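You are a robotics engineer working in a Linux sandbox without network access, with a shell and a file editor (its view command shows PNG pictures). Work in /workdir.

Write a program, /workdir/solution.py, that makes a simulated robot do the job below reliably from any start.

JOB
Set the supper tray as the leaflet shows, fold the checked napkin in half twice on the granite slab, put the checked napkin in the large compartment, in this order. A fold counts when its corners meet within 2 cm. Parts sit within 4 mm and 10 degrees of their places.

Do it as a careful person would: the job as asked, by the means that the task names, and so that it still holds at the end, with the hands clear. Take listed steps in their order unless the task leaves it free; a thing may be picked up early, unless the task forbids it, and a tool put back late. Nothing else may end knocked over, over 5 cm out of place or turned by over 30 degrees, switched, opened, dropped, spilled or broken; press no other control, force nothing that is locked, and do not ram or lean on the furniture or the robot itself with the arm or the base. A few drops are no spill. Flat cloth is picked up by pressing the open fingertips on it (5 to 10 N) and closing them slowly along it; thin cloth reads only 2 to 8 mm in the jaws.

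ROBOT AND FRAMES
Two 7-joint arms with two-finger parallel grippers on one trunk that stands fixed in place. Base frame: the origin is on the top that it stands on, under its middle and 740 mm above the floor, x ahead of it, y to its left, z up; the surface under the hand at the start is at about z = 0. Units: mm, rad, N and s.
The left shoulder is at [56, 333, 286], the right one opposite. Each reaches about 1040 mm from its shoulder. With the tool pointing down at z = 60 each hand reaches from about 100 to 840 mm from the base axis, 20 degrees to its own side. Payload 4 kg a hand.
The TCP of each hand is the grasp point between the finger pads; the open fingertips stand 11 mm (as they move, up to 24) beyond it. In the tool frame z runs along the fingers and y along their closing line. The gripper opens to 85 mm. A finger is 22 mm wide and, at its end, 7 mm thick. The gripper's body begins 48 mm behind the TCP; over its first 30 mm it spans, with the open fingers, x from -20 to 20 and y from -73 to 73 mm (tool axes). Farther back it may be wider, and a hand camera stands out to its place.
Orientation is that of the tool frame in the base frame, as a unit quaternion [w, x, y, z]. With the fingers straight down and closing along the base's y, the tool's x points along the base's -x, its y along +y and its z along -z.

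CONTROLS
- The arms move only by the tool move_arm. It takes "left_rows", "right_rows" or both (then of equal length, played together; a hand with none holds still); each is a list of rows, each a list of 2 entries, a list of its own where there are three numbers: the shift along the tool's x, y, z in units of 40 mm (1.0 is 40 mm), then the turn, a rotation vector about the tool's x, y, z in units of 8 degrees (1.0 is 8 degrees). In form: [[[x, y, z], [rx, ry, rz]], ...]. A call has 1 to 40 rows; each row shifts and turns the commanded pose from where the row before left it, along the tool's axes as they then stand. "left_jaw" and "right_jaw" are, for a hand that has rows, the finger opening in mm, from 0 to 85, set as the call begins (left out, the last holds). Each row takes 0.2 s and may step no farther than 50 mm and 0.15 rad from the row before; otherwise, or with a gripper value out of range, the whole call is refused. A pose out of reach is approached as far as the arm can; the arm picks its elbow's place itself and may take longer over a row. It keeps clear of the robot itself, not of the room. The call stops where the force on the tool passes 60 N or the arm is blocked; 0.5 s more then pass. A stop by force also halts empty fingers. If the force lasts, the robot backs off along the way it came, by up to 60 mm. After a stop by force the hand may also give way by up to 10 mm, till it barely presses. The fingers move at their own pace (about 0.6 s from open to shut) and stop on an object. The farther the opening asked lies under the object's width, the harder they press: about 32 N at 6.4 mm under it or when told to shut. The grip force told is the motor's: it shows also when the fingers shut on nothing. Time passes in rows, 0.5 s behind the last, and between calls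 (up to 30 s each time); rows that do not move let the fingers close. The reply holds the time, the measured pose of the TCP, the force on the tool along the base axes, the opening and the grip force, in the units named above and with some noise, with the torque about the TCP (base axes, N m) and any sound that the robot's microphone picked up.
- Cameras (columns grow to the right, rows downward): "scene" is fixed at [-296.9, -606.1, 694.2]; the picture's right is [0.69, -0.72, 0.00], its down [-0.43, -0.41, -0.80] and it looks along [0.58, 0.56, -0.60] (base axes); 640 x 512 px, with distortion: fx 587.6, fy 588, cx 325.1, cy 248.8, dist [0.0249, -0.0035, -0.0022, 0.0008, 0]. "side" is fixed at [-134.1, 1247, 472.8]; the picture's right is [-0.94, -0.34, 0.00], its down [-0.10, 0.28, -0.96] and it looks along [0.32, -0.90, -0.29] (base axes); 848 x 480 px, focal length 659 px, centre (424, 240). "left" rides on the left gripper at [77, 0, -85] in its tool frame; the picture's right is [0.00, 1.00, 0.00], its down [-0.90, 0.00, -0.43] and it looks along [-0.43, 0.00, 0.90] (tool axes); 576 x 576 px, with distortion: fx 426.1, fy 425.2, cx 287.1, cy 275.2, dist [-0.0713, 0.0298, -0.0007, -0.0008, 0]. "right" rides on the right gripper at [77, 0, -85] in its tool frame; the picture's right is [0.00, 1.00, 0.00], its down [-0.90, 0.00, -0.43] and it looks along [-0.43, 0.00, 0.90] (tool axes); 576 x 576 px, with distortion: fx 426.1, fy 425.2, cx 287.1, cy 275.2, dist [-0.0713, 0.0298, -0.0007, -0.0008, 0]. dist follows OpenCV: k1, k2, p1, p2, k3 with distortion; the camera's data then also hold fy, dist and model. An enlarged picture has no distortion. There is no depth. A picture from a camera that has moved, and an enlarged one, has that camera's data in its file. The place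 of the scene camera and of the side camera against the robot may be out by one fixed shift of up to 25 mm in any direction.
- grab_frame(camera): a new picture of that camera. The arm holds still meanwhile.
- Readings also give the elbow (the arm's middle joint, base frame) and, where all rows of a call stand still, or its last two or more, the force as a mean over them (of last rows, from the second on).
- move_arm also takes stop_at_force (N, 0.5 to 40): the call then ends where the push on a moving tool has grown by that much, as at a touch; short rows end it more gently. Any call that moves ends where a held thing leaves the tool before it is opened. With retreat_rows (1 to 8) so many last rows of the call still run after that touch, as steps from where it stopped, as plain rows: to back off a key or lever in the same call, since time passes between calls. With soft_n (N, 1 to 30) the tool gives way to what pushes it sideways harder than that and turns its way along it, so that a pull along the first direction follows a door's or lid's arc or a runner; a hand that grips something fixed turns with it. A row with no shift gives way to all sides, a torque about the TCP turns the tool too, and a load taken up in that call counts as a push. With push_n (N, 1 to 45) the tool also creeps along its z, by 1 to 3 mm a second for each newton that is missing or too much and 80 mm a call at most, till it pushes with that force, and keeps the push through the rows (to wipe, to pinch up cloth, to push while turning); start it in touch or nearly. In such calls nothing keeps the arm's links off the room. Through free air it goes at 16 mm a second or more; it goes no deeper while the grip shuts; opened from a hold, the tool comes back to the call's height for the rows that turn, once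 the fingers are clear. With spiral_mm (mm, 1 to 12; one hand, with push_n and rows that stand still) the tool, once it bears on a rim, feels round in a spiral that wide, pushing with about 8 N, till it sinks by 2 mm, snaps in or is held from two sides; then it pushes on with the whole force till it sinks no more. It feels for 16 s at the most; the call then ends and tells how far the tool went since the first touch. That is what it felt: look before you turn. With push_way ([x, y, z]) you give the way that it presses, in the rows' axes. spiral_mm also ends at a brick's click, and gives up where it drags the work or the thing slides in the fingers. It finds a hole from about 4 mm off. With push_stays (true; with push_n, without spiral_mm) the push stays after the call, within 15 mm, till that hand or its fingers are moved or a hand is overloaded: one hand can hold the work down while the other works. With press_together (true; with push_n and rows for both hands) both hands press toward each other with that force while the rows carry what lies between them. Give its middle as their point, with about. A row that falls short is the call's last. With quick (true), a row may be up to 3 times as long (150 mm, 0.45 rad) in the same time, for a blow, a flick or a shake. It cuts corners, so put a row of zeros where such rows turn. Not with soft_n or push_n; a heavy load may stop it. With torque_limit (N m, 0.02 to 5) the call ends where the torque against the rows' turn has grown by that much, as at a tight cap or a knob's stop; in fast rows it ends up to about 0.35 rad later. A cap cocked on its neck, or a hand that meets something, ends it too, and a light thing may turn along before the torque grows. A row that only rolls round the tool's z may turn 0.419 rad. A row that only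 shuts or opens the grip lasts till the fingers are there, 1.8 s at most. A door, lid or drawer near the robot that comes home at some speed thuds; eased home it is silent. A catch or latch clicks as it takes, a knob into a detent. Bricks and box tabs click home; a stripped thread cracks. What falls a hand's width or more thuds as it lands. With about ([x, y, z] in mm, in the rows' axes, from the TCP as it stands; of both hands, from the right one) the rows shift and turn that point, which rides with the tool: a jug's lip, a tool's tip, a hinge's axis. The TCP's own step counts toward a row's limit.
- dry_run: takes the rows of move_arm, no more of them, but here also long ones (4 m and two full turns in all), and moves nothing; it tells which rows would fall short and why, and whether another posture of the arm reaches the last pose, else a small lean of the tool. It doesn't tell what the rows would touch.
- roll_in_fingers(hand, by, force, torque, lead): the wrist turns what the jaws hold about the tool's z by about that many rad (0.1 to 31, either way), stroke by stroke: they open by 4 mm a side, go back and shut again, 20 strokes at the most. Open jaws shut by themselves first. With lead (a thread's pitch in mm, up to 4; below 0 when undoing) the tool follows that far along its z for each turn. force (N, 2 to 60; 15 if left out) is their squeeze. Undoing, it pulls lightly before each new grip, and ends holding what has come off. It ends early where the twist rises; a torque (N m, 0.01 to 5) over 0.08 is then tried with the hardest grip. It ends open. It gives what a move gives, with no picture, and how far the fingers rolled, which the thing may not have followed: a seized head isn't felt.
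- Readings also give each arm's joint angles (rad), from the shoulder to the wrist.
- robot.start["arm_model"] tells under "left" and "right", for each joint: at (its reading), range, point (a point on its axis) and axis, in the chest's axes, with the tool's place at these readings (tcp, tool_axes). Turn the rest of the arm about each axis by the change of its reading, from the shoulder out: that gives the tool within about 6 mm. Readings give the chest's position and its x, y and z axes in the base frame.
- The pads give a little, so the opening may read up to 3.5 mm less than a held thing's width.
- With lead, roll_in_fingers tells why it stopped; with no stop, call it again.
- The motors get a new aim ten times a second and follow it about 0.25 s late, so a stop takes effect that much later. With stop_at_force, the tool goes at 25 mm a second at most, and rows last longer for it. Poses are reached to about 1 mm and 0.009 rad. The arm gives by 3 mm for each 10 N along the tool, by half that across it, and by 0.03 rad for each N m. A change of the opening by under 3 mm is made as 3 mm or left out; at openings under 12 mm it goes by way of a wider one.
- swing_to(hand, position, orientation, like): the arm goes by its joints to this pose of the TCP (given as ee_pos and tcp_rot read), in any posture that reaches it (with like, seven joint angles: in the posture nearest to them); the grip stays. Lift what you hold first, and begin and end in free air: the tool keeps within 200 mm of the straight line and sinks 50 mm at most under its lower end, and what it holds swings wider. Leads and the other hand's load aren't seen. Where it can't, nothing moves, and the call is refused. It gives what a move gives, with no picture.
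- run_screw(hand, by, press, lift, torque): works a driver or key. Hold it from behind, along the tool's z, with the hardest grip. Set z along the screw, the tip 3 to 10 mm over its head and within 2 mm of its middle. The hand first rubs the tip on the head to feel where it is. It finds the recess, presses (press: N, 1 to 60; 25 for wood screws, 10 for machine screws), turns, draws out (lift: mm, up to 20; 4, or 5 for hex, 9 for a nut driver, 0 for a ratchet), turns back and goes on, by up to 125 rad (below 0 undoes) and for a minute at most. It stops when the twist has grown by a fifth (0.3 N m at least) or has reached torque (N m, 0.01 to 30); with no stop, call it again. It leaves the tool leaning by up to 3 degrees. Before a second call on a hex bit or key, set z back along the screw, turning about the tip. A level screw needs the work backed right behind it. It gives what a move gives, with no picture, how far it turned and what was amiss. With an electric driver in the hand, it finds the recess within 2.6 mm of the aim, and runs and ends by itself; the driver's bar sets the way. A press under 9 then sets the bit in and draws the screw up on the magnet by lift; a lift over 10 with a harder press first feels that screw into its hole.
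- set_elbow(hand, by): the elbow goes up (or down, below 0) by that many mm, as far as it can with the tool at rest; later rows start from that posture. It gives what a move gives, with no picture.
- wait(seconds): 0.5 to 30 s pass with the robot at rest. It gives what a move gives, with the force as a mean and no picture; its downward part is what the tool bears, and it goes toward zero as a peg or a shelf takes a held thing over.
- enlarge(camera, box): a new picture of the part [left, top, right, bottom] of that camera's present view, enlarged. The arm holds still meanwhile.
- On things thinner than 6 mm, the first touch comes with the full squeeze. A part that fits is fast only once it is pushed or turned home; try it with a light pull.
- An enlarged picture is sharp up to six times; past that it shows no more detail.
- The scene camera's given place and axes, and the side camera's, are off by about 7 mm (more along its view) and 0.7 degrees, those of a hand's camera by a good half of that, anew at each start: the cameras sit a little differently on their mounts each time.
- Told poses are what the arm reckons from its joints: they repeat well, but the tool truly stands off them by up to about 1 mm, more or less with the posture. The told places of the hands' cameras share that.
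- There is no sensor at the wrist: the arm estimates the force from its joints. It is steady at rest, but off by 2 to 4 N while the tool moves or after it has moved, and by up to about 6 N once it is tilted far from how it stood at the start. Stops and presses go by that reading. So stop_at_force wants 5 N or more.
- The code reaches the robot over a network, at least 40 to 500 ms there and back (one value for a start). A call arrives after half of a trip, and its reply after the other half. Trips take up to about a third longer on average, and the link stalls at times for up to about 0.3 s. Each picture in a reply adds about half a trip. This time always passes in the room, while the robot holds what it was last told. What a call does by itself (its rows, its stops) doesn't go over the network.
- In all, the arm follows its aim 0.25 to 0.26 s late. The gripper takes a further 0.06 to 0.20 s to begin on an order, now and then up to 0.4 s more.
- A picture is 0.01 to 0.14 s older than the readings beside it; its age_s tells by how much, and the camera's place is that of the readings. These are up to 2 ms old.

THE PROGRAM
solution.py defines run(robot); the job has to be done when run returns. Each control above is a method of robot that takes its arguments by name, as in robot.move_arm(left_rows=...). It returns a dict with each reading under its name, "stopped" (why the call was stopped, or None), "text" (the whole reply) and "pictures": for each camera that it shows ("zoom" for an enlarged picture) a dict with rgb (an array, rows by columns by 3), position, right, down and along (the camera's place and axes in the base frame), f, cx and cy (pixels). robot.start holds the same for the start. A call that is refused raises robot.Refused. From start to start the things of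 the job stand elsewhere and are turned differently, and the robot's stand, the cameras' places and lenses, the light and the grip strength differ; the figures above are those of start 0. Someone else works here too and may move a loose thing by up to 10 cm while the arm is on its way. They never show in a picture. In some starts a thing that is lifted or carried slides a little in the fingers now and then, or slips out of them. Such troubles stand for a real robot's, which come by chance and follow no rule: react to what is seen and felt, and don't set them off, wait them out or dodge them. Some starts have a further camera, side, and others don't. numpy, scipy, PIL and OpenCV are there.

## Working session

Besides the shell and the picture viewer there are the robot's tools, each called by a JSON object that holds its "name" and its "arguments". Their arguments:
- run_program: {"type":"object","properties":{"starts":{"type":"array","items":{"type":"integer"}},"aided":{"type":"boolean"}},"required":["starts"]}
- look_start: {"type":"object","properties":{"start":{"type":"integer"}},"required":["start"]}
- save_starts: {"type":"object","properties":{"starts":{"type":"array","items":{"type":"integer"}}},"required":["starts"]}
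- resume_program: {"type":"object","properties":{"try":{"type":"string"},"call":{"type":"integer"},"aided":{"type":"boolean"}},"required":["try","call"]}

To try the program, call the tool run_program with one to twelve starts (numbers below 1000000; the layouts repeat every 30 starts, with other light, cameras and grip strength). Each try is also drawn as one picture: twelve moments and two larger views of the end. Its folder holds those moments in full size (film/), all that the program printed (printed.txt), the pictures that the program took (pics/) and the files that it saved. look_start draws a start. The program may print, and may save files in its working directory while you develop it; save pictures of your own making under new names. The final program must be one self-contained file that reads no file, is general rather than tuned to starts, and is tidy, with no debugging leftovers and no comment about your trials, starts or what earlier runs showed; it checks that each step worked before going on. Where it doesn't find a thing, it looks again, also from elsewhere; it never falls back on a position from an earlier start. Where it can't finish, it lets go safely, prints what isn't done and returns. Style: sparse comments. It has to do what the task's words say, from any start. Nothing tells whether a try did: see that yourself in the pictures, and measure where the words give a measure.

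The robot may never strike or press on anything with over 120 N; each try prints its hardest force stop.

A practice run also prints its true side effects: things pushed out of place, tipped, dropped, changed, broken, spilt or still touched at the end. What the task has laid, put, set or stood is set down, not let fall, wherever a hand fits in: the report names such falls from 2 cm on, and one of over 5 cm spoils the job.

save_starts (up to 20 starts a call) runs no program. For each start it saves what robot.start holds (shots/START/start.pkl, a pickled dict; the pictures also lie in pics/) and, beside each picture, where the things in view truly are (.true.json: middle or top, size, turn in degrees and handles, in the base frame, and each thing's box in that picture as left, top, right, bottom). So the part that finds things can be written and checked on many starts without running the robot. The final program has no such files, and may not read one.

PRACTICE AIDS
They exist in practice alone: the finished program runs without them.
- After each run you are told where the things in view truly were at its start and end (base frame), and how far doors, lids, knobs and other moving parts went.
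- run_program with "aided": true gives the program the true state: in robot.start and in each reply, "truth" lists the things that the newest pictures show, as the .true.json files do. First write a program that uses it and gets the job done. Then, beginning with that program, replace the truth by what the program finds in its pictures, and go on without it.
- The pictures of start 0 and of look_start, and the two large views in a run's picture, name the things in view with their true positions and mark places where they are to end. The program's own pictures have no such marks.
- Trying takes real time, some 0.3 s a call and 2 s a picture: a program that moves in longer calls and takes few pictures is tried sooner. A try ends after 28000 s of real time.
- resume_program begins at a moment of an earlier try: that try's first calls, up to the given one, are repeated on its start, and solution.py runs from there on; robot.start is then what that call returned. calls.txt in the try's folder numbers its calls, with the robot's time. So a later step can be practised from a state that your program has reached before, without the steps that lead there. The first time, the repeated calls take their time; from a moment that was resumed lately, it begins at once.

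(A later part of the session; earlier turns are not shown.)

```bash
cd /workdir; cat dev/a_motion.py dev/h_run.py
```

```text
from contextlib import suppress
from copy import copy
from functools import lru_cache, partial
from itertools import product

import cv2
import numpy as np
from scipy import ndimage
from scipy.spatial.transform import Rotation

UP = np.array([0.0, 0.0, 1.0])
TOOL_DOWN = np.diag([-1.0, 1.0, -1.0])
STILL = [[0.0, 0.0, 0.0], [0.0, 0.0, 0.0]]
TIP = 24.0  # closed fingertips beyond the TCP
CAMERA = np.array([77.0, 0.0, -85.0])
MOUNT_GIVE = (2.5, 2.5, 7.0, 0.3, 0.3, 0.3)
CAMERA_AXES = Rotation.from_matrix(np.array([[0, 1, 0], [-0.903, 0, -0.43], [-0.43, 0, 0.903]]).T).as_matrix()

# The tray in its own frame: x runs toward the rings, y toward the largest of them.
TRAY = (165.0, 140.0, 18.0)
TRAY_FLOOR, TRAY_WALL, RING_TOP = 6.0, 6.0, 16.2
RINGS = {"cup": (105.0, 88.0, 36.4), "dish": (105.0, 5.0, 27.0),
         "salt": (86.0, -58.0, 22.5), "pepper": (128.0, -105.0, 22.5)}
WALLS = [(162, 0, 3, 140), (-162, 0, 3, 140), (0, 137, 165, 3), (0, -137, 165, 3),
         (48.5, 0, 2.5, 140), (-58, -76.5, 106, 2.5)]  # middles and half sizes
SPOON_PLACE = (-61.0, -107.0)
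COMPARTMENT = (-56.0, 31.0)
SLAB, SLAB_TOP = 193.0, 8.0  # half its side, and its top
NAPKIN, CLOTH = 323.0, 9.5  # its side, and its top on the slab
CLUTTER_TOP = 36.0
LEAFLET = 210  # half its width


class Trouble(Exception):
    """A step that did not work out."""


def unit(v):
    v = np.asarray(v, float)
    return v / max(np.linalg.norm(v), 1e-9)


def norm(v):
    return float(np.linalg.norm(v))


def at(xy, z):
    return np.array([xy[0], xy[1], z], float)


def heading(v):
    return float(np.degrees(np.arctan2(v[1], v[0])))


def way(degrees):
    return np.array([np.cos(np.radians(degrees)), np.sin(np.radians(degrees)), 0.0])


def wrap(degrees):
    return (degrees + 180.0) % 360.0 - 180.0


def turn(axis, degrees):
    return Rotation.from_rotvec(unit(axis) * np.radians(degrees)).as_matrix()


def tool(yaw, pitch=0.0):
    """Fingers down with the camera facing `yaw`; pitch swings the fingertips that way."""
    return turn(UP, yaw) @ turn([0, -1, 0], pitch) @ TOOL_DOWN


def upright(r):
    """The same turn about the vertical, without its lean."""
    return turn(np.cross(r[:, 2], UP), np.degrees(np.arccos(min(r[2, 2], 1.0)))) @ r


def compose(a, b):
    return a[0] + a[1] @ b[0], a[1] @ b[1]


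def inverse(pose):
    return -pose[1].T @ pose[0], pose[1].T


def raised(pose, by):
    return pose[0] + by * UP, pose[1]


def reach_of_tips(gap):
    return float(np.interp(gap, [0, 20, 40, 60, 85], [23.7, 23.9, 21.9, 18.5, 10.6]))


def disc(radius):
    return cv2.getStructuringElement(cv2.MORPH_ELLIPSE, (2 * radius + 1,) * 2)


def hand_boxes(gap):
    """Fingers, linkage, palm, camera and wrist as boxes in the tool frame."""
    tip, half = reach_of_tips(gap), gap / 2
    finger = [((-11, 11), (half, half + 7.5), (tip - 17, tip)),
              ((-12, 12), (half, half + 19), (tip - 42, tip - 17)),
              ((-19, 19), (half * 0.6, 46 + half * 0.64), (-80, tip - 42))]
    mirrored = [(x, (-y[1], -y[0]), z) for x, y, z in finger]
    return finger + mirrored + [((-32, 32), (-42, 42), (-150, -58)), ((45, 112), (-28, 28), (-135, -68)),
                                ((-46, 46), (-46, 46), (-350, -150)), ((40, 90), (-46, 46), (-190, -140))]


@lru_cache(maxsize=None)
def hand_points(gap):
    points = []
    for box in hand_boxes(gap):
        step = 8 if box[2][1] > -20 else 14 if box[2][1] > -50 else 28
        lines = [np.linspace(a, b, int(np.ceil((b - a) / step)) + 1) for a, b in box]
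        points += [p for p in product(*lines) if any(v in ends for v, ends in zip(p, box))]
    return np.array(points)


def between(a, b, count):
    shares = np.arange(1, count + 1)[:, None] / count
    turns = Rotation.from_rotvec(shares * Rotation.from_matrix(a[1].T @ b[1]).as_rotvec()).as_matrix()
    return list(zip(a[0] + shares * (b[0] - a[0]), a[1] @ turns))


def subdivide(pose, poses, step, twist=0.13):
    """The poses with enough others between them to keep each step short."""
    out = []
    for a, b in zip([pose] + poses, poses):
        angle = np.arccos(np.clip((np.sum(a[1] * b[1]) - 1) / 2, -1, 1))
        out += between(a, b, int(max(1, np.ceil(norm(b[0] - a[0]) / step), np.ceil(angle / twist))))
    return out


def rows_through(pose, poses):
    rows = []
    for (p0, r0), (p, r) in zip([pose] + poses, poses):
        spin = np.degrees(Rotation.from_matrix(r0.T @ r).as_rotvec())
        rows.append([(r0.T @ (p - p0) / 40).tolist(), (spin / 8).tolist()])
    return rows


class Room:
    """What the hands have to keep clear of."""

    def __init__(self):
        self.posts = {"trunk": [((0, 0), 52, 115), ((48, 11), 26, 115), ((48, -11), 26, 115), ((-50, 0), 70, 900)]}
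        self.leaflets = []
        self.tray = self.clutter = None

    def on_tray(self, xy, z=0.0):
        return at(self.tray, z) + turn(UP, self.tray[2]) @ at(xy, 0)

    def level(self, point):
        return TRAY_FLOOR * np.all(np.abs((point - at(self.tray, 0)) @ turn(UP, self.tray[2]))[:2] < TRAY[:2])

    def over_tray(self, points):
        """The distance to the tray's walls."""
        local = (points - at(self.tray, 0)) @ turn(UP, self.tray[2])
        aside = np.min([np.maximum(np.abs(local[..., 0] - x) - a, np.abs(local[..., 1] - y) - b)
                        for x, y, a, b in WALLS], axis=0)
        return np.maximum(aside, local[..., 2] - TRAY[2])

    def distance(self, points, spare=()):
        x, y, z = points[..., 0], points[..., 1], points[..., 2]
        found = [np.maximum(np.hypot(x - place[0], y - place[1]) - radius, z - top)
                 for name, posts in self.posts.items() if name not in spare for place, radius, top in posts]
        for foot, yaw in self.leaflets:
            back, aside = (points - foot) @ way(yaw), np.abs((points - foot) @ way(yaw + 90))
            found += [np.maximum.reduce([0.44 * z - 0.9 * back, aside - LEAFLET - 6, z - 268]) - 6, 185 - back]
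        if self.tray is not None and "tray" not in spare:
            local = np.abs((points - at(self.tray, 0)) @ turn(UP, self.tray[2]))
            found.append(np.maximum.reduce([local[..., 0] - TRAY[0], local[..., 1] - TRAY[1], z - TRAY[2]]))
        if self.clutter is not None and "clutter" not in spare:
            corner, step, away = self.clutter
            cells = np.clip(np.rint((points[..., :2] - corner) / step).astype(int), 0, np.array(away.shape) - 1)
            found.append(np.maximum(away[cells[..., 0], cells[..., 1]], z - CLUTTER_TOP))
        found.append(z + 999 if "table" in spare else z - 11)
        return np.minimum.reduce(found)

    def clearance(self, poses, gap, spare=(), load=None):
        shape = hand_points(int(np.ceil(gap / 5) * 5))
        shape = shape if load is None else np.vstack([shape, load])
        return min(float(self.distance(shape @ r.T + p, spare).min()) for p, r in poses)


class Chain:
    """Kinematics of one arm, for many postures at once."""

    def __init__(self, start, side):
        model = start["arm_model"][side]
        origin, chest = np.array(start["chest position"]), np.array(start["chest axes"])
        self.rest = np.array(model["at"])
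        self.limits = np.array(model["range"])
        self.points = np.array(model["point"]) @ chest + origin
        self.axes = np.array([unit(a) for a in model["axis"]]) @ chest
        self.tcp = np.array(model["tcp"]) @ chest + origin
        self.frame = Rotation.from_matrix((np.array(model["tool_axes"]) @ chest).T).as_matrix()
        self.skews = [np.cross(np.eye(3), a) for a in self.axes]
        self.base, self.shoulder = self.points[:2]

    def forward(self, q):
        r, t = np.tile(np.eye(3), (len(q), 1, 1)), np.zeros((len(q), 3))
        points, axes = np.zeros((2, len(q), 7, 3))
        for i, k in enumerate(self.skews):
            points[:, i], axes[:, i] = r @ self.points[i] + t, r @ self.axes[i]
            d = (q[:, i] - self.rest[i])[:, None, None]
            r = r @ (np.eye(3) + np.sin(d) * k + (1 - np.cos(d)) * (k @ k))
            t = points[:, i] - r @ self.points[i]
        return r @ self.tcp + t, r @ self.frame, points, axes

    def approach(self, q, pose, rounds):
        """Least joint motion toward a pose, as the arm's own controller goes."""
        for i in range(rounds + 1):
            p, r, points, axes = self.forward(q)
            error = np.hstack([(pose[0] - p) / 300,
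                               Rotation.from_matrix(pose[1] @ r.transpose(0, 2, 1)).as_rotvec()])
            if i == rounds:
                return q, np.linalg.norm(error, axis=1) * 300, points
            jac = np.concatenate([np.cross(axes, p[:, None] - points) / 300, axes], axis=2)
            gram = jac.transpose(0, 2, 1) @ jac + 1e-4 * np.eye(6)
            dq = (jac @ np.linalg.solve(gram, error[..., None]))[..., 0]
            q = q + dq / np.maximum(1, np.abs(dq).max(axis=1, keepdims=True) / 0.4)

    def strain(self, q, miss, points):
        """0 for an easy posture; 1 and more is not to be used."""
        room = np.minimum(q - self.limits[:, 0], self.limits[:, 1] - q)
        room[:, 3] = np.minimum(room[:, 3], (q[:, 3] - 0.25) / 2)
        tight = np.array([0.35, 0.25, 0.35, 0.03, 0.35, 0.08, 0.35])
        easy = np.array([0.9, 0.8, 0.9, 0.14, 0.9, 0.3, 0.8])
        joints = np.clip((easy - room) / (easy - tight), 0, None).max(axis=1)
        elbow = np.clip((520 - points[:, 3, 2]) / 260, 0, None)
        return np.maximum.reduce([joints, elbow, np.clip(miss / 2 - 0.5, 0, None)])

    def stretch(self, pose):
        """A quick guess at the strain, from the wrist's distance to the shoulder."""
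        span = norm(pose[0] - 310 * pose[1][:, 2] - self.shoulder)
        return max((330 - span) / 85, (span - 620) / 95, 0)

    def eased(self, pose):
        """The pose, leant about the fingertips no more than the arm's length asks for."""
        tip, back = pose[0] + TIP * pose[1][:, 2], -pose[1][:, 2]
        home, length = self.shoulder - tip, 310 + TIP
        span = np.clip(norm(length * back - home), 262, 702)
        wanted = np.arccos(np.clip((home @ home + length ** 2 - span ** 2) / (2 * length * norm(home)), -1, 1))
        r = turn(np.cross(home, back), np.degrees(wanted - np.arccos(unit(home) @ back))) @ pose[1]
        return tip - TIP * r[:, 2], r

    def postures(self, pose):
        wrist = pose[0] - 310 * pose[1][:, 2] - self.base
        lean = heading(np.cross(self.axes[1], UP))
        q1 = self.rest[0] + np.radians(wrap(heading(wrist) - lean)) * np.sign(self.axes[0, 2])
        seeds = np.array([[q1 + 0.5 * s * k, 0.6, s, 1.6, 0.0, q6, q7] for s, k in
                          ((0, 0), (0.7, 1), (0.7, -1), (-0.7, 1), (-0.7, -1))
                          for q6 in (0.9, -0.4) for q7 in (-1.5, 1.5)])
        q, miss, points = self.approach(seeds, pose, 22)
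        q = np.radians(wrap(np.degrees(q)))
        return q[(self.strain(q, miss, points) < 1) & (q[:, 1] > -0.6)]

    def follow(self, q, poses, spare=0):
        """The worst strain on the way through the poses but the first few, from each posture in q."""
        worst = np.zeros(len(q))
        for i, pose in enumerate(poses):
            before = q
            q, miss, points = self.approach(q, pose, 2)
            if i < min(spare, len(poses) - 1):
                continue
            jump = np.clip(np.abs(q - before).max(axis=1) / 0.35 - 1, 0, None)
            worst = np.maximum.reduce([worst, self.strain(q, miss, points), jump])
            if worst.min() >= 1:
                break
        return worst

    def plan(self, poses, near):
        """The posture from which the poses are followed best, and its strain."""
        q = self.postures(poses[0])
        if not len(q):
            return None, np.inf
        strain = self.follow(q, subdivide(poses[0], poses, 40))
        rank = strain + 0.02 * np.linalg.norm(q - near, axis=1) + 0.08 * np.abs(q[:, 2]) + 9 * (strain >= 1)
        best = int(np.argmin(rank))
        return q[best], float(strain[best])


class Hand:
    """One arm with its gripper and camera."""

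    def __init__(self, robot, readings, room, side):
        self.robot, self.readings, self.room, self.side = robot, readings, room, side
        self.chain = Chain(robot.start, side)
        self.mount, self.wood, self.calibrated = np.zeros(6), None, False
        room.posts[side] = [(self.chain.base, 55, 360)]

    def read(self, name):
        return np.array(self.readings[f"{self.side}_{name}"], float)

    @property
    def pose(self):
        w, x, y, z = self.read("tcp_rot")
        return self.read("ee_pos"), Rotation.from_quat([x, y, z, w]).as_matrix()

    @property
    def joints(self):
        return self.read("joint angles")

    @property
    def gap(self):
        return float(self.read("finger_gap"))

    def call(self, control, **arguments):
        reply = getattr(self.robot, control)(**arguments)
        self.readings.update(reply)
        return reply

    def rows(self, rows, jaw=None, **options):
        if jaw is not None:
            options[f"{self.side}_jaw"] = float(np.clip(jaw, 0, 85))
        return self.call("move_arm", **{f"{self.side}_rows": rows}, **options)

    def stay(self, count=1, **options):
        return self.rows([STILL] * count, **options)

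    def move(self, poses, step=40.0, settle=0, **options):
        """Through the poses in straight lines; returns why it was stopped, or None."""
        poses = subdivide(self.pose, poses, step) + poses[-1:] * settle
        rows = rows_through(self.pose, poses)
        for i in range(0, len(rows), 40):
            reply = self.rows(rows[i:i + 40], **options)
            if reply["stopped"]:
                return reply["stopped"]
            if "out of reach" in reply["text"] and norm(self.pose[0] - poses[:i + 40][-1][0]) > 4:
                return "out of reach"
        return None

    def swing(self, pose, q):
        x, y, z, w = Rotation.from_matrix(pose[1]).as_quat()
        try:
            return not self.call("swing_to", hand=self.side, position=pose[0].tolist(),
                                 orientation=[w, x, y, z], like=q.tolist())["stopped"]
        except self.robot.Refused:
            return False

    def polar(self, pose):
        """A pose as seen from the arm's base: bearing, radius, height, yaw and lean."""
        p, r = pose
        bearing = heading(p - self.chain.base)
        r = turn(UP, -bearing) @ r
        lean = unit(np.cross(r[:, 2], UP)) * np.degrees(np.arccos(np.clip(-r[2, 2], -1, 1)))
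        yaw = heading((turn(lean, -norm(lean)) @ r)[:, 0])
        return np.array([bearing, norm((p - self.chain.base)[:2]), p[2], yaw, lean[0], lean[1]])

    def cartesian(self, polar):
        bearing, radius, z, yaw, *lean = polar
        return (at(self.chain.base + radius * way(bearing), z),
                turn(UP, bearing) @ turn([*lean, 0], norm(lean)) @ tool(yaw + 180))

    def arc(self, a, b):
        count = int(np.abs((b - a) / [8, 80, 80, 20, 12, 12]).max()) + 1
        return [self.cartesian(a + (b - a) * i / count) for i in range(count + 1)]

    def travel(self, poses, jaw=None):
        """Takes the empty hand to the first pose, in a posture that can follow the others."""
        gap = max(self.gap, jaw or 0)
        here, there = self.polar(self.pose), self.polar(poses[0])
        limit = np.clip(self.chain.plan(poses, self.joints)[1] + 0.15, 0.6, 0.97)
        margin = min(15, self.room.clearance([self.pose, poses[0]], gap) - 2)

        def over(polar, z, radii=None):
            radius, lean = (polar[1], polar[4:]) if radii is None else (np.clip(polar[1], *radii), (0, 0))
            return np.array([polar[0], radius, max(z, polar[2]), polar[3], *lean])

        def free(path):
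            return self.room.clearance(subdivide(path[0], path, 30), gap) > margin

        def climbs(polar):
            paths = [self.arc(over(polar, min(polar[2] + 70, 190)), over(polar, 350, radii))
                     for radii in ((340, 480), (250, 480), (0, 600))]
            paths.append([self.cartesian(over(polar, 200))])
            return [path for path in paths if free([self.cartesian(polar)] + path)]

        outs, backs = climbs(here), [path[::-1] + poses[:1] for path in climbs(there)]
        paths = [self.arc(over(here, z), over(there, z)) + poses[:1] for z in (100, 150, 230, 330)]
        paths += [out + self.arc(self.polar(out[-1]), self.polar(back[0])) + back for out, back in zip(outs[:1], backs)]
        for path in paths:
            steps = subdivide(self.pose, path + poses[1:], 40)
            if free([self.pose] + path) and self.chain.follow(self.joints[None], steps, 3)[0] < limit:
                break
        else:
            plans = [(*self.chain.plan(back + poses[1:], self.joints), back) for back in backs]
            plans = [plan for plan in plans if plan[0] is not None]
            if not outs or not plans:
                raise Trouble("no free way for the arm")
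            q, _, path = min(plans, key=lambda plan: max(plan[1], 0.99))
            self.move(outs[0])
            for yaw in (0, 90, -90, None):
                if self.swing(path[0], q):
                    break
                if yaw is None:
                    raise Trouble("the arm can't swing there")
                between = self.cartesian([np.clip((here[0] + there[0]) / 2, -45, 45), 420, 400, yaw, 0, 0])
                self.swing(between, self.chain.plan([between], (q + self.joints) / 2)[0])
        stop = self.move(path, step=45, jaw=jaw)
        if stop:
            raise Trouble(f"the arm was stopped on its way: {stop}")

    def park(self):
        rest = self.cartesian([105 if self.side == "left" else -105, 400, 350, 0, 0, 0])
        if norm(self.pose[0] - rest[0]) > 30:
            self.travel([rest])

    def back_off(self, jaw, by):
        """Opens the fingers where they are and takes them straight up."""
        self.stay(jaw=jaw)
        self.move([raised(self.pose, by)], step=20)

    def let_go(self):
        """Sets down whatever the fingers still hold."""
        if self.read("grasp_force") > 5:
            self.move([(at(self.pose[0], TIP), self.pose[1])], step=10, stop_at_force=6)
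            self.back_off(self.gap + 20, 90)

    def easiest(self, options, gap, spare=(), margin=4.0):
        """Of (cost, poses, ...) options the best one that is free and in reach, or None."""
        best, least = None, np.inf
        for option in sorted(options, key=lambda o: o[0]):
            if option[0] >= least:
                break
            if self.room.clearance(option[1], gap, spare) > margin:
                strain = self.chain.plan(option[1], self.joints)[1]
                if strain < 0.95 and option[0] + max(strain - 0.3, 0) < least:
                    best, least = option, option[0] + max(strain - 0.3, 0)
        return best

    def picture(self):
        return View(self.call("grab_frame", camera=self.side)["pictures"][self.side], self)

    def look_at(self, target, distance, yaws=range(0, 360, 30), leans=(0, 12, 25, 40), raise_by=12.0):
        """A picture with the target above the fingers, from as nearly overhead as can be."""
        aside = np.cross(UP, unit(at(target - self.chain.base, 0)))
        options = []
        for yaw, lean, sign in product(yaws, leans, (-1, 1)):
            if lean or sign > 0:
                tilt = turn(aside, sign * lean)
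                r = tilt @ tool(yaw, raise_by - 25.5)
                p = target + distance * tilt[:, 2] - r @ CAMERA
                spin = abs(self.polar((p, r))[3] - self.polar(self.pose)[3])
                options.append((lean / 60 + spin / 900, [(p, r)]))
        best = self.easiest(options, 85, margin=22)
        if best is None:
            raise Trouble("no place to look from")
        self.travel(best[1], jaw=85)
        return self.picture()


def run(robot):
    table = Table(robot)
    napkin = Napkin(table)
    steps = [("look over the table", table.get_bearings)]
    steps += [(f"set the {part.name}", partial(table.set_part, part)) for part in table.parts]
    steps += [("check the tray", table.check), ("fold the napkin", napkin.first_fold),
              ("fold it again", napkin.second_fold), ("put it in the large compartment", napkin.put_away)]
    for done, (_, step) in enumerate(steps):
        try:
            step()
        except (Trouble, robot.Refused) as trouble:
            print(f"Stopped: {trouble}. Not done:", ", ".join(name for name, _ in steps[done:]))
            break
    else:
        print("The tray is set and the folded napkin lies in it.")
    for hand in table.hands:
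        with suppress(Trouble, robot.Refused):
            hand.let_go()
            hand.park()
```

```bash
cd /workdir; cat dev/f_table.py dev/e_setting.py
```

```text
class Table:
    """The two hands and what is known of the things on the table."""

    def __init__(self, robot):
        self.room, readings = Room(), dict(robot.start)
        self.hands = [Hand(robot, readings, self.room, side) for side in ("left", "right")]
        self.parts = make_parts()
        self.slab = None

    def nearest(self, point):
        return sorted(self.hands, key=lambda hand: norm((hand.chain.base - point)[:2]))

    def use(self, hand):
        """Parks the other hand; at first use, learns from the tray how the camera sits."""
        for other in self.hands:
            if other is not hand:
                other.park()
        if self.room.tray is None or hand.calibrated:
            return []
        middle = at(self.room.tray, 12)
        yaws = heading(hand.chain.base - middle) + np.arange(-40, 41, 20)
        views = [hand.look_at(middle, distance, yaws + turned, raise_by=6)
                 for turned, distance in ((-90, 440), (0, 320), (90, 440))]
        place, mount, share = fit_tray([self.bare(view) for view in views], self.room.tray, hand.mount,
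                                       (10, 10, 1.5, *MOUNT_GIVE))
        if share < 0.7:
            raise Trouble("the tray doesn't show where it was seen")
        self.note_tray(place)
        hand.mount, hand.calibrated = mount, True
        return views

    def bare(self, view):
        """The view without the parts on the tray."""
        view = copy(view)
        view.free = view.free.copy()
        for part in self.parts:
            if part.pose and self.room.level(part.pose[0]):
                view.hide(part.body())
        return view

    def overview(self, offset=0):
        views = []
        for hand in self.hands:
            for other in self.hands:
                if other is not hand:
                    other.park()
            for bearing in offset + np.array([-55, 0, 55]):
                with suppress(Trouble):
                    views.append(hand.look_at(at(hand.chain.base + 370 * way(bearing), 0), 620, [bearing + 180], raise_by=6))
            if hand.wood is None and any(view.hand is hand for view in views):
                hand.wood = wood_colour([view for view in views if view.hand is hand])
        return views

    def survey(self, offset):
        """Finds the tray, the leaflets, the napkin and the parts from high above."""
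        room = self.room
        room.posts["unseen"] = [((400, 0), 2000, 280)]
        views = self.overview(offset)
        del room.posts["unseen"]
        fits = [fit_tray([min(views, key=lambda view: norm(view.position - at(guess, 0)))], guess, np.zeros(6), (10, 10, 2))
                for guess in spot_tray(views)[:3]]
        room.tray = max(fits, key=lambda fit: fit[2])[0]
        room.leaflets, self.slab = spot_leaflets(views, room.tray), spot_napkin(views)
        if self.slab is None or not room.leaflets:
            raise Trouble("the napkin or the leaflet wasn't found")
        self.hands = self.nearest(room.on_tray((0, 100)))
        views += self.use(self.hands[0])
        for view in views:
            view.seat(view.hand.mount)
        room.leaflets = spot_leaflets([view for view in views if view.hand.calibrated], room.tray, room.leaflets)
        for part in self.parts:
            self.search(part, views)
        room.clutter = spot_clutter(views, room, self.slab)

    def get_bearings(self):
        for offset in (0, 20):
            with suppress(Trouble):
                return self.survey(offset)
        self.survey(-20)

    def note(self, part, pose):
        part.pose = pose
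        self.room.posts[part.name] = part.posts()

    def note_tray(self, place):
        for part in self.parts:
            if part.placed:
                self.note(part, (part.pose[0] + self.place_of(part, place) - self.place_of(part), part.pose[1]))
        self.room.tray = place

    def search(self, part, views, fallen=False):
        pose, share = find_part(views, part, self.room, None, fallen)
        if share < 0.5:
            raise Trouble(f"the {part.name} wasn't found")
        self.note(part, pose)

    def notice(self, view, part, sought=True):
        """Brings the part's pose up to date; False if the picture doesn't show it."""
        if not sought and view.sample(part.body()[None], view.free).mean() < 0.9:
            return False
        fits = [fit_part(view, part, part.pose, (4, 4, 0, 0, 0, 3))]
        if fits[0][1] < 0.8:
            fits.append(find_part([view], part, self.room, part.pose[0], sought))
            fits.append(fit_leaning(view, part, fits[0][0], self.room) if sought else (None, 0.0))
        pose, share = max(fits, key=lambda fit: fit[1])
        if share < (0.55 if sought else 0.7):
            return False
        self.note(part, part.turned(view, pose))
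        return True

    def look_for(self, part):
        """Looks at the part from above, and farther round if it has gone."""
        for distance in (330, 480, None, 330):
            if distance is None:
                self.search(part, self.overview(12), fallen=True)
                continue
            near = norm(part.pose[0] - self.hands[0].chain.base) < 700
            hand = self.hands[0] if near else self.nearest(part.pose[0])[0]
            self.use(hand)
            view = hand.look_at(part.pose[0], distance)
            for other in self.parts:
                if other is not part and not other.placed:
                    self.notice(view, other, sought=False)
            if self.notice(view, part):
                return
        raise Trouble(f"the {part.name} wasn't found")

    def see_tray(self, view, span):
        """The tray's place as a near picture shows it, looked for within `span` of the last."""
        view, last = self.bare(view), self.room.tray
        fits = [fit_tray([view], last + [x, y, 0], view.hand.mount, (2, 2, 0.4), (5, 3, 2))
                for x, y in product(np.linspace(-span, span, 2 + span // 3), repeat=2)]
        place, _, share = max(fits, key=lambda fit: fit[2] - 0.02 * norm(fit[0] - last))
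        return place if share > 0.45 else last

    def find_tray(self, hand):
        self.note_tray(self.see_tray(hand.look_at(at(self.room.tray, 12), 400), 14))

    def place_of(self, part, tray=None):
        tray = self.room.tray if tray is None else tray
        if part.under:
            cup = self.parts[0]
            return cup.pose[0] + self.place_of(cup, tray) - self.place_of(cup) + (cup.top - 7) * UP
        spot = RINGS[part.name][:2] if part.name in RINGS else SPOON_PLACE
        return at(tray, TRAY_FLOOR) + turn(UP, tray[2]) @ at(spot, 0)

    def goals(self, part):
        """The part's place, then ways to put it into the large compartment and take it anew from there."""
        yield (self.place_of(part), turn(UP, self.room.tray[2])), part.period or 30
        middle, trial = self.room.on_tray(COMPARTMENT, TRAY_FLOOR), copy(part)
        yield (middle, np.eye(3)), 30
        for yaw in range(0, 360 * part.lies, 30):
            trial.pose = middle + (part.radius + 1) * UP, turn(UP, yaw) @ part.pose[1]
            if plan_move(self.hands, trial, (middle, np.eye(3)), 30, ()):
                yield trial.pose, 360

    def take(self, move):
        """Grips the part as planned; False if it has moved or the fingers missed it."""
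        hand, part = move.hand, move.part
        hand.travel(move.poses(), jaw=move.opening)
        for _ in range(3):
            before = part.pose
            if not self.notice(hand.picture(), part) or part.moved(move.start) > 9:
                return False
            if part.moved(before) < 2.5:
                break
        hover, grasp = move.poses()[:2]
        hand.move([hover])
        if not hand.move([grasp], step=5, stop_at_force=8):
            pose, share = fit_part(hand.picture(), part, part.pose, (4, 4, 0, 0, 0, 2))
            if share > 0.4 and norm(pose[0] - part.pose[0]) < 5:
                hand.stay(jaw=0)
                if abs(hand.gap - part.width) < 4.5:
                    return True
                hand.stay(jaw=move.opening)
        hand.move([hover], step=20)
        return False

    def put(self, move):
        """Carries the part to its goal and sets it down; False if it slipped out."""
        hand, part = move.hand, move.part
        stop = hand.move(move.poses()[2:-1], step=20)
        part.pose = compose(hand.pose, move.hold)
        if hand.gap < part.width - 4.5:
            self.note(part, (at(part.pose[0], self.room.level(part.pose[0])), upright(part.pose[1])))
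            hand.back_off(move.opening, 70)
            self.find_tray(hand)
            return False
        goal = at(part.pose[0], move.goal[0][2] if part.lies else self.room.level(part.pose[0])), part.pose[1]
        if not stop:
            view = hand.picture()
            give = (4, 1.5, 1.5 if isinstance(part, Spoon) else 4, 1, 3 if isinstance(part, Cup) else 1.5, 1)
            pose, share = fit_part(view, part, part.pose, give, hand.pose)
            if share > 0.4:
                part.pose, move.hold = pose, compose(inverse(hand.pose), pose)
            shift = self.place_of(part, self.see_tray(view, 3)) - self.place_of(part)
            goal = move.goal[0] + shift + part.bias, move.goal[1]
        seat = move.tool_at(goal)
        if not stop:
            hand.move([raised(seat, 15)], step=10, settle=1)
        hand.move([raised(seat, -5)], step=2, stop_at_force=6)
        if hand.pose[0][2] - seat[0][2] > 4.5 and not stop and not isinstance(part, Spoon):
            hand.stay(3, push_n=8, spiral_mm=3, push_way=(hand.pose[1].T @ -UP).tolist())
        self.note(part, goal)
        hand.back_off(part.width + 16, part.top - part.tips + 28)
        return norm(goal[0] - self.place_of(part)) < 15

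    def sits(self, hand, part, slack=1.0):
        """Whether the part is seen in its place. Nothing guides the spoon, so its aim is corrected."""
        loose = isinstance(part, Spoon)
        view = hand.look_at((2 * self.place_of(part) + at(self.room.tray, 0)) / 3, 320)
        self.note_tray(self.see_tray(view, 10))
        pose, share = fit_part(view, part, (self.place_of(part), part.pose[1]), (4, 4, 0, 0, 0, 3))
        if share < 0.6:
            return False
        self.note(part, part.turned(view, pose))
        off = pose[0] - self.place_of(part)
        twist = (heading(part.pose[1][:, 0]) - self.room.tray[2] + 60) % 120 - 60 if part.period else 0
        if loose and 2.2 < norm(off) < 6:
            part.bias = part.bias - 0.6 * off
        return norm(off) < slack * (2.2 if loose else 2.8) and abs(twist) < slack * 6.5

    def set_part(self, part):
        shunned, why = [], f"the {part.name} doesn't sit in its place"
        for _ in range(10):
            try:
                self.look_for(part)
                move = next(filter(None, (plan_move(self.hands, part, *goal, shunned) for goal in self.goals(part))), None)
                if move is None:
                    self.room.clutter = None
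                    raise Trouble(f"no way to take the {part.name} to its place")
                self.use(move.hand)
                shunned.append((move.hand, move.tool_at(part.pose)[1]))
                if self.take(move):
                    shunned.pop()
                    part.placed = self.put(move) and self.sits(move.hand, part)
                elif part.moved(move.start) > 20:
                    shunned.pop()
            except Trouble as trouble:
                why = trouble
            if part.placed:
                return
        raise Trouble(why)

    def check(self):
        """Sets again what the later parts have disturbed; the cover stands for the cup."""
        self.use(self.hands[0])
        for part in self.parts[1:-1]:
            part.placed = self.sits(self.hands[0], part, slack=1.4)
            if not part.placed:
                self.set_part(part)


class Move:
    """A way to bring a part somewhere: the hand, the part's pose in the tool frame, the opening, and its path."""

    LEVELS = np.array([34.0, 50.0, 76.0, 92.0, 120.0, 170.0])

    def __init__(self, hand, part, hold, opening, goal):
        self.hand, self.part, self.hold, self.opening, self.goal = hand, part, hold, opening, goal
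        self.start, self.path = part.pose, None

    def tool_at(self, pose):
        return compose(pose, inverse(self.hold))

    def poses(self):
        start = self.tool_at(self.part.pose)
        hover = raised(start, self.part.top - self.part.tips + 28)
        return [hover, start] + [self.tool_at(pose) for pose in self.path + [self.goal]]

    def route(self, spin, via):
        """The lowest free path by way of a point, with the wrist turning by `spin`, and its cost."""
        a, (b, turned), room = self.part.pose[0], self.goal, self.hand.room
        legs = np.cumsum([0, norm((via - a)[:2]), norm((b - via)[:2])]) + [0, 1, 2]
        run = np.linspace(0, legs[2], int((legs[2] + abs(spin)) / 20) + 2)
        feet = np.stack([np.interp(run, legs, [a[i], via[i], b[i]]) for i in (0, 1)] + [0 * run], axis=1)
        yaws = np.unwrap([heading(p - self.hand.chain.base) for p in feet], period=360) + spin * run / legs[2]
        flat = [(p, turn(UP, yaw) @ turned) for p, yaw in zip(feet, yaws - yaws[-1])]
        shape = np.vstack([(hand_points(int(self.part.width)) - self.hold[0]) @ self.hold[1], self.part.shape])
        points = np.array([shape @ r.T + p for p, r in flat])
        clear = np.array([room.distance(points + z * UP, (self.part.name,)).min(axis=1) for z in self.LEVELS])
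        first, last = np.searchsorted(self.LEVELS, [a[2] + 22, b[2] + 22])
        need = np.minimum.reduce([max(clear[first, 0] - 2, 1) + run / 6, max(clear[last, -1] - 2, 1) + run[::-1] / 6,
                                  np.full(len(run), 13)])
        free = clear >= need
        free[:first, 0] = free[:last, -1] = False
        if not free.any(axis=0).all():
            return np.inf, None
        heights = ndimage.maximum_filter1d(self.LEVELS[np.argmax(free, axis=0)], 3)
        return (heights - 29).mean() * legs[2], [raised(pose, z) for pose, z in zip(flat, heights)]

    def find_path(self, spin):
        a, b = self.part.pose[0], self.goal[0]
        vias = [(a + b) / 2 + k * unit(np.cross(UP, b - a)) for k in (0, 70, -70, 150, -150)]
        vias += [b + 130 * way(k) for k in (120, 160, 200)] + [a + 90 * way(k) for k in (0, 180, 270)]
        routes = sorted((self.route(spin, via) for via in vias), key=lambda route: route[0])
        for _, self.path in routes[:4]:
            if self.path and self.hand.chain.plan(self.poses(), self.hand.joints)[1] < 0.9:
                return True
        return False


def grips(hand, part):
    """The free ways for a hand to take a part: cost, the part's pose in the tool frame, and the opening."""
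    found, level = [], (np.zeros(3), upright(part.pose[1]))
    pitches = sorted({sign * p for p in ((30, 38, 85) if part.lies else part.pitches) for sign in (1, -1)})
    for yaw, pitch, (ahead, aside, opening) in product(part.grip_yaws(), pitches, part.spots):
        r = tool(yaw, pitch)
        pad = ahead * level[1][:, 0] + aside * r[:, 1] + (part.tips - 10 * r[2, 2] + 11 * abs(r[2, 0])) * UP
        hold = compose(inverse((pad - (reach_of_tips(part.width) - 10) * r[:, 2], r)), level)
        cost = stance(hand, part, compose(part.pose, inverse(hold)), opening)
        if cost < np.inf:
            found.append((cost + abs(pitch) / 50 + abs(ahead) / 15, hold, opening))
    return found


def stance(hand, part, pose, gap):
    """The cost of having the fingers at a part in this pose."""
    room, stretch = hand.room, hand.chain.stretch(pose)
    points = hand_points(int(gap)) @ pose[1].T + pose[0]
    if stretch >= 1 or points[:, 2].min() < room.level(pose[0]) - 1:
        return np.inf
    walls = room.over_tray(points).min()
    others = room.clearance([pose, raised(pose, 30)], gap, (part.name, "table", "tray", *part.under))
    if others < 3 or walls < -2:
        return np.inf
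    return 0.6 * stretch + max(0.0, 1 - others / 22) + max(0.0, 1 - walls / 4) + 2 * (walls < 0.3)


def plan_move(hands, part, goal, period, shunned):
    """The easiest way to bring the part into a pose, or into one turned from it by whole periods."""
    options = []
    for hand in hands:
        sweep = heading(goal[0] - hand.chain.base) - heading(part.pose[0] - hand.chain.base)
        twist = goal[1] @ (part.pose[1] if goal[1][2, 2] < 0.5 else upright(part.pose[1])).T
        first = (heading(twist[:, 0]) - sweep) % period
        spins = [spin for spin in np.arange(first - 360, 360, period) if abs(spin) < max(190, 130 + period / 3)]
        for cost, hold, opening in grips(hand, part):
            cost += 0.4 * (hand is not hands[0])
            cost += sum(np.trace(part.pose[1] @ hold[1].T @ r.T) > 2.2 for h, r in shunned if h is hand)
            options += [(cost + abs(spin) / 400, False, spin,
                         Move(hand, part, hold, opening, (goal[0], turn(UP, spin - first) @ goal[1]))) for spin in spins]

    tried = 0
    while options and tried < 25:
        cost, judged, spin, move = options.pop(int(np.argmin([o[0] for o in options])))
        hand, ends = move.hand, (move.tool_at(part.pose), move.tool_at(move.goal))
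        if not judged:
            cost += stance(hand, part, ends[1], part.width + 16)
            if cost < np.inf:
                options.append((cost, True, spin, move))
            continue
        a, b = map(hand.polar, ends)
        b[3] = a[3] + spin + wrap(b[3] - a[3] - spin)
        if hand.chain.plan(hand.arc(a, b), hand.joints)[1] < 0.95:
            if move.find_path(spin):
                return move
            tried += 1
    return None
```

```bash
cd /workdir; cat dev/w0.py dev/w1.py dev/w3.py dev/xp.py; cat tmp/tr.py; cat tmp/r1.sh
```

```text
def setup2(robot):
    for x in robot.start['truth']: TRUTH[x['name']] = x
    T = Table(robot); T.slab = np.array(TRUTH['granite slab']['top']); tray = T.slab + [-14, 370, 0]; room = T.room
    room.tray = np.array([tray[0], tray[1], -1.0]); room.leaflets = [(at(tray + [193, 46, 0], 0), -1.0), (at(tray + [193, 820, 0], 0), -1.0)]
    for p in T.parts:
        if NAMES[p.name] in TRUTH: T.note(p, tpose(p.name))
    return T
def spread(): return int(round(max(norm((a - b)[:2]) for a, b in combinations(own(), 2))))
ri = lambda x: np.round(x).astype(int).tolist()
def _note(N, tag, **k):
    if 'checked napkin' not in TRUTH: log('LOC', tag, k); return
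    C = own(); v, w = N.inward, N.aside
    if not hasattr(N, 'order'):
        o = sorted(range(4), key=lambda i: C[i] @ v); N.order = sorted(o[:2], key=lambda i: C[i] @ w) + sorted(o[2:], key=lambda i: C[i] @ w)
    K1, K2, K3, K4 = C[N.order] @ np.array([v, w]).T
    if tag == 'end': k['off'] = ri((at(TRUTH['checked napkin']['centre'], 0) - N.room.on_tray(COMPARTMENT))[:2]); k['ext'] = ri(np.abs((N.outline.corners - N.room.on_tray(COMPARTMENT)) @ turn(UP, N.room.tray[2]))[:, :2].max())
    if tag in ('one', 'two', 'end'): k['size'] = ri(N.outline.size)
    one = spread() > 150
    log('LOC', tag, *(() if tag == 'flat' else (ri(K1 - K3), ri(K2 - K4)) if one else (ri(K1 - K3), ri(K2 - K3), ri(K4 - K3), 'sp', spread())), 't%d' % TRUTH['checked napkin']['top_z'], k or '')
    rec(tag, K=C[N.order], **k)
_expect = Napkin.expect
def _expect2(N, *sides):
    N.count = getattr(N, 'count', 0) + 1
    if N.count > 1: _note(N, ('one', 'two', 'end')[min(N.count, 4) - 2])
    return _expect(N, *sides)
Napkin.expect = _expect2
_survey = Napkin.survey
def _survey2(N):
    _survey(N); _note(N, 'flat', hand=N.hand.side, front=bool(N.in_front))
Napkin.survey = _survey2
_look = Napkin.look
def _look2(N, near, dist=470):
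    N.table.use(N.hand); TAG[0] = {380: 'two', 330: 'end'}.get(dist, 'flat' if N.level == CLOTH else 'one'); r = _look(N, near, dist); TAG[0] = ''; return r
Napkin.look = _look2
_carry = Napkin.carry
INCARRY = [False]
def _carry2(N, *a, **k):
    INCARRY[0] = True
    try: return _carry(N, *a, **k)
    finally: INCARRY[0] = False
Napkin.carry = _carry2
_stay = Hand.stay
def _stay2(H, count=1, **k):
    r = _stay(H, count, **k)
    if INCARRY[0] and k.get('jaw') == 0: log('LOC shut', H.gap)
    return r
Hand.stay = _stay2
_easiest = Hand.easiest
def _e(H, options, gap, spare=(), margin=4.0):
    r = _easiest(H, options, gap, spare, margin)
    if r is None and len(options) < 9:
        for o in options[:1] + options[-1:]: log('LOC dbg', H.side, 'clear', [round(H.room.clearance([p], gap, spare)) for p in o[1]], 'strain', [round(H.chain.plan(o[1][:i + 1], H.joints)[1], 2) for i in range(len(o[1]))], o[1][0][0].round())
    if r and 'tray' in spare: log('LOC facing', round(heading(r[1][-1][0] - r[1][-6][0])))
    return r
Hand.easiest = _e
_use0 = Table.use
def _use1(T, hand):
    v = _use0(T, hand)
    if v and hand.wood is None: hand.wood = wood_colour(v)
    return v
Table.use = _use1

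def run(robot):
    T = setup2(robot); N = Napkin(T); log('LOC variant', start_no() % 30)
    try: N.first_fold(); N.second_fold(); N.put_away()
    except Trouble as e: log('LOC trouble', e)
TUNE = dict(jut=17, deep=12, jaw=40, inset=68, press=48, land=54, L=1, edge=3, ct=0, trace=1, high=255)
LAND = {1: ((190, 190, 0), (150, 148, 0), (80, 72, 5), (40, 40, 12), (12, 22, 22), (0, 14, 28)),
        2: ((190, 190, -15), (150, 148, -15), (80, 72, -15), (40, 40, -10), (14, 22, 4), (0, 14, 20)),
        3: ((190, 190, -25), (150, 148, -25), (85, 72, -25), (48, 40, -25), (22, 20, -10), (0, 14, 15)),
        4: ((190, 190, 0), (150, 148, 0), (100, 80, 0), (62, 42, 0), (30, 18, 0), (0, 14, 20))}
def lay2(self, box, facings, foot, jut):
    chain, inward, options = self.hand.chain, self.inward, []
    offset = (foot - self.centre) @ np.cross(UP, -inward); land = LAND[TUNE['L']]; ct = TUNE['ct']
    for facing, flip in product(facings, (90, -90)):
        end = box + TUNE['land'] * way(facing) + offset * way(facing + 90)
        lift = [chain.eased(tips_at(at(foot + far * inward, z), heading(-inward), flip, tilt)) for far, z, tilt in TUNE.get('lift', ((15, 60, 35), (45, 120, 20), (90, 195, ct/2))) + ((110, TUNE['high'], ct),)]
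        down = [chain.eased(tips_at(at(end - far * way(facing), z + box[2]), facing, flip, tilt)) for far, z, tilt in ((land[0][0], TUNE['high'], ct), *land)]
        if min(norm((p - chain.base)[:2]) for p, _ in subdivide(lift[-1], down, 40)) > 190:
            options.append((abs(wrap(facing - heading(-inward))) / 400, scoop(foot, inward, jut, -flip, TUNE['jaw'], TUNE['deep']) + lift + down))
    _note(self, 'drawn', jut=round(float(jut), 1)); self.C0 = own()
    return options
_move = Hand.move
CUR = [None]
def _move2(H, poses, **k):
    if not (INCARRY[0] and len(poses) > 8 and k.get('step') == 25 and CUR[0] and TUNE['trace']): return _move(H, poses, **k)
    out = []
    for i, p in enumerate(poses):
        stop = _move(H, [p], **k); C = own()[CUR[0].order]; m = np.median(C, axis=0)
        top = np.argsort(-CUR[0].C0[CUR[0].order][:, 2]); out.append('/'.join(str(int(norm(c - m))) for c in C))
        if i in TUNE.get('zoom', ()): zoom_at(H, 'scene', H.pose[0] - 60*UP, 300)
    log('LOC trace', ' '.join(out)); return stop
Hand.move = _move2
def transport(N, side, box, facings):
    CUR[0] = N
    N.carry(partial(lay2, N, box, facings), side, inset=TUNE['inset'], jut=TUNE['jut'], press=TUNE['press'], jaw=TUNE['jaw'], gaps=(2.45, 4.2), spare=('tray',))
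    N.look(box, 330); _note(N, 'laid', off=ri((at(TRUTH['checked napkin']['centre'], 0) - box)[:2]), size=ri(N.outline.size))
def series(N, variants, tray_last=True):
    base = dict(TUNE); TUNE.update(variants[0]); side = N.aside
    if TUNE['edge'] == 3: N.swivel(N.inward, 80)
    else: N.swivel(-N.aside, 80); side = -N.aside if False else None
    for i, v in enumerate(variants):
        TUNE.clear(); TUNE.update(base); TUNE.update(v); log('LOC variant', v)
        side = N.aside * np.sign((at(own().mean(0), 0) - N.centre) @ N.aside) if not os.environ.get('MOCK') else N.aside
        box = at(N.centre, 2); box += (125 - (box - N.rim) @ N.inward)*N.inward
        if i < len(variants) - tray_last: transport(N, side, box, [heading(-N.inward)])
        else: transport(N, side, N.room.on_tray(COMPARTMENT), N.room.tray[2] + np.array([90, 0, -90]))
        if spread() > 35 and not os.environ.get('MOCK'): return
def resumed(robot, old):
    V = []
    with open('/workdir/runs/%s/views.pkl' % old, 'rb') as f:
        while True:
            try: V.append(pickle.load(f))
            except EOFError: break
    TRUTH.update(V[0]['truth']); T = setup2(robot); N = Napkin(T); H = N.hand = T.nearest(T.slab)[0]
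    H.mount, H.wood, H.calibrated, T.room.tray = V[-1]['mount'], V[-1]['wood'], True, V[-1]['tray']
    far, middle = way(T.room.tray[2]), way(T.room.tray[2] + 90); c = at(T.slab, 0)
    N.in_front = H.chain.stretch(scoop(c - SLAB * middle - 100 * far, middle)[1]) >= 0.6
    N.inward, N.aside = (far, middle) if N.in_front else (middle, far); N.rim = c - SLAB*N.inward; N.level = CLOTH + 2
    C = np.array(V[0]['truth']['checked napkin']['own_corners']); o = sorted(range(4), key=lambda i: C[i] @ N.inward); N.order = sorted(o[:2], key=lambda i: C[i] @ N.aside) + sorted(o[2:], key=lambda i: C[i] @ N.aside)
    N.look(at(TRUTH['checked napkin']['centre'], 0), 380); N.see_rim(8); N.count = 3
    return N
def next_job():
    J = json.load(open('/workdir/tmp/jobs.json')); n = len([d for d in os.listdir('/workdir/runs') if d[:3] >= J['first']]) - 1
    return J['jobs'][n]
def run(robot):
    old, variants = next_job(); log('LOC variant', start_no() % 30)
    try: series(resumed(robot, old), [{k: tuple(map(tuple, x)) if k == 'lift' else x for k, x in v.items()} for v in variants], False)
    except Trouble as e: log('LOC trouble', e)
NAMES = dict(cup='soup cup', cover='soup cup cover', dish='relish dish', salt='salt pot', pepper='pepper pot', spoon='beech soup spoon')
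COUNT = [0]; LAST = {}; HELD = [None]; TAG = ['']
_logged2 = Hand.call
def tpose(n):
    t = TRUTH[NAMES[n]]; return at(t['centre'], t['foot_top_z'][0]), turn(UP, t['yaw'] + 90)
def _watch(self, control, **k):
    try: r = _logged2(self, control, **k)
    except self.robot.Refused as e: log('LOC refused', control, e); raise
    COUNT[0] += 1
    if r.get('stopped') and 'stop_at_force' not in k: log('LOC stopped', r['stopped'])
    if 'spiral_mm' in k: log('LOC spiral', [l for l in r['text'].split('\n') if 'spiral' in l or 'touch' in l or 'felt' in l])
    for n, t in TRUTH.items():
        if 'centre' not in t or n in ('empanada', 'checked napkin'): continue
        s = np.array([*t['centre'], t.get('yaw', 0), t.get('tilt', 0)], float)
        if HELD[0] and n == NAMES[HELD[0]]: pass
        elif n in LAST and (norm((s - LAST[n])[:3]) > 2.5 or s[4] - LAST[n][4] > 3): log('LOC moved', n, LAST[n], s, 'call', COUNT[0], control, self.pose[0])
        LAST[n] = s
    return r
Hand.call = _watch
_picture = Hand.picture
def _tagged(self):
    v = _picture(self)
    with open('views.pkl', 'ab') as f: pickle.dump(dict(tag=TAG[0], call=COUNT[0], side=self.side, pose=self.pose, gap=self.gap, mount=self.mount, wood=self.wood, truth=dict(TRUTH), tray=self.room.tray), f)
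    return v
Hand.picture = _tagged
def trace(owner, name, show=None, tag=True):
    f = getattr(owner, name) if owner else globals()[name]
    def g(*a, **k):
        old = TAG[0]; part = next((x for x in a if isinstance(x, Part)), None) or next((x.part for x in a if isinstance(x, Move)), None)
        if tag: TAG[0] = name + (' ' + part.name if part else '')
        if name == 'put': HELD[0] = part.name
        try: r = f(*a, **k)
        except Trouble as e: log('LOC trouble in', name, e); raise
        finally:
            TAG[0] = old
            if name == 'put': HELD[0] = None
        if show:
            text = show(r, part, *a)
            if text is not None: log('LOC', name, part.name if part else '', text, '#%d' % COUNT[0])
        return r
    setattr(owner, name, g) if owner else globals().__setitem__(name, g)
def err(part): return (part.pose[0] - tpose(part.name)[0]) if NAMES[part.name] in TRUTH else None
trace(Table, 'overview'); trace(Table, 'use', lambda r, p, T, h: (h.side, T.room.tray, h.mount) if r else None)
trace(Table, 'survey', lambda r, p, T, o: ([l[0] for l in T.room.leaflets], [(q.name, q.pose[0][:2]) for q in T.parts]))
trace(Table, 'look_for'); trace(Table, 'take', lambda r, p, T, m: None if r else (r, m.hand.gap, err(p))); trace(Table, 'put', lambda r, p, T, m: None if r else r)
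trace(Table, 'sits', lambda r, p, T, h, _, *x: (bool(r), 'off', (p.pose[0] - T.place_of(p))[:2], 'true', NAMES[p.name] in TRUTH and (tpose(p.name)[0] - T.place_of(p, np.array([*TRUTH['supper tray']['centre'][:2], TRUTH['supper tray']['yaw'] + 90])), TRUTH[NAMES[p.name]]['tilt'], TRUTH[NAMES[p.name]]['yaw'])))
trace(Table, 'see_tray', lambda r, p, T, v, span: r - T.room.tray if norm(r - T.room.tray) > 3 or norm(r - T.room.tray) == 0 else None, False)
trace(Hand, 'travel', None, False)
trace(None, 'plan_move', lambda r, p, *a: None if r else 'none')
import sys, glob, re
for d in sorted(glob.glob(f'/workdir/runs/{sys.argv[1]}_*')):
    out = ''
    for l in open(d + '/log.txt'):
        if not l.startswith('LOC'): continue
        l = l[4:].strip().replace(', ', ',').replace("'", '').replace(': ', ':'); w = l.split()
        if w[0] == 'variant': out += ('\n   ' if '{' in l else d[-5:] + ' ') + w[1] + ' '
        elif w[0] in ('one', 'two'): out += l.split(' {')[0] + ' | '
        elif w[0] == 'shut': out += 'g' + w[1] + ' '
        elif w[0] == 'trace': out += '<' + l[6:] + '> '
        elif w[0] == 'facing': out += 'f' + w[1] + ' '
        elif w[0] in ('drawn', 'laid', 'end'): out += l.replace('size:', '').replace('drawn ', '') + ' '
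        elif w[0] in ('trouble', 'dbg', 'stopped'): out += l[:int(sys.argv[2]) if len(sys.argv) > 2 else 60] + ' '
    print(out)
    for l in open(d + '/printed.txt'):
        if 'Error' in l: print('   ', l.strip())
#!/bin/bash
cd /workdir; for d in runs/$1_*; do echo "${d##*start} $(grep -h -E "^LOC (variant|${2:-peeled|one|trouble})" $d/log.txt | cut -c5-200 | sed "s/, /,/g;s/'//g;s/variant //;s/: /:/g" | tr '\n' '|')"; grep -h -A12 Traceback $d/printed.txt; done
```

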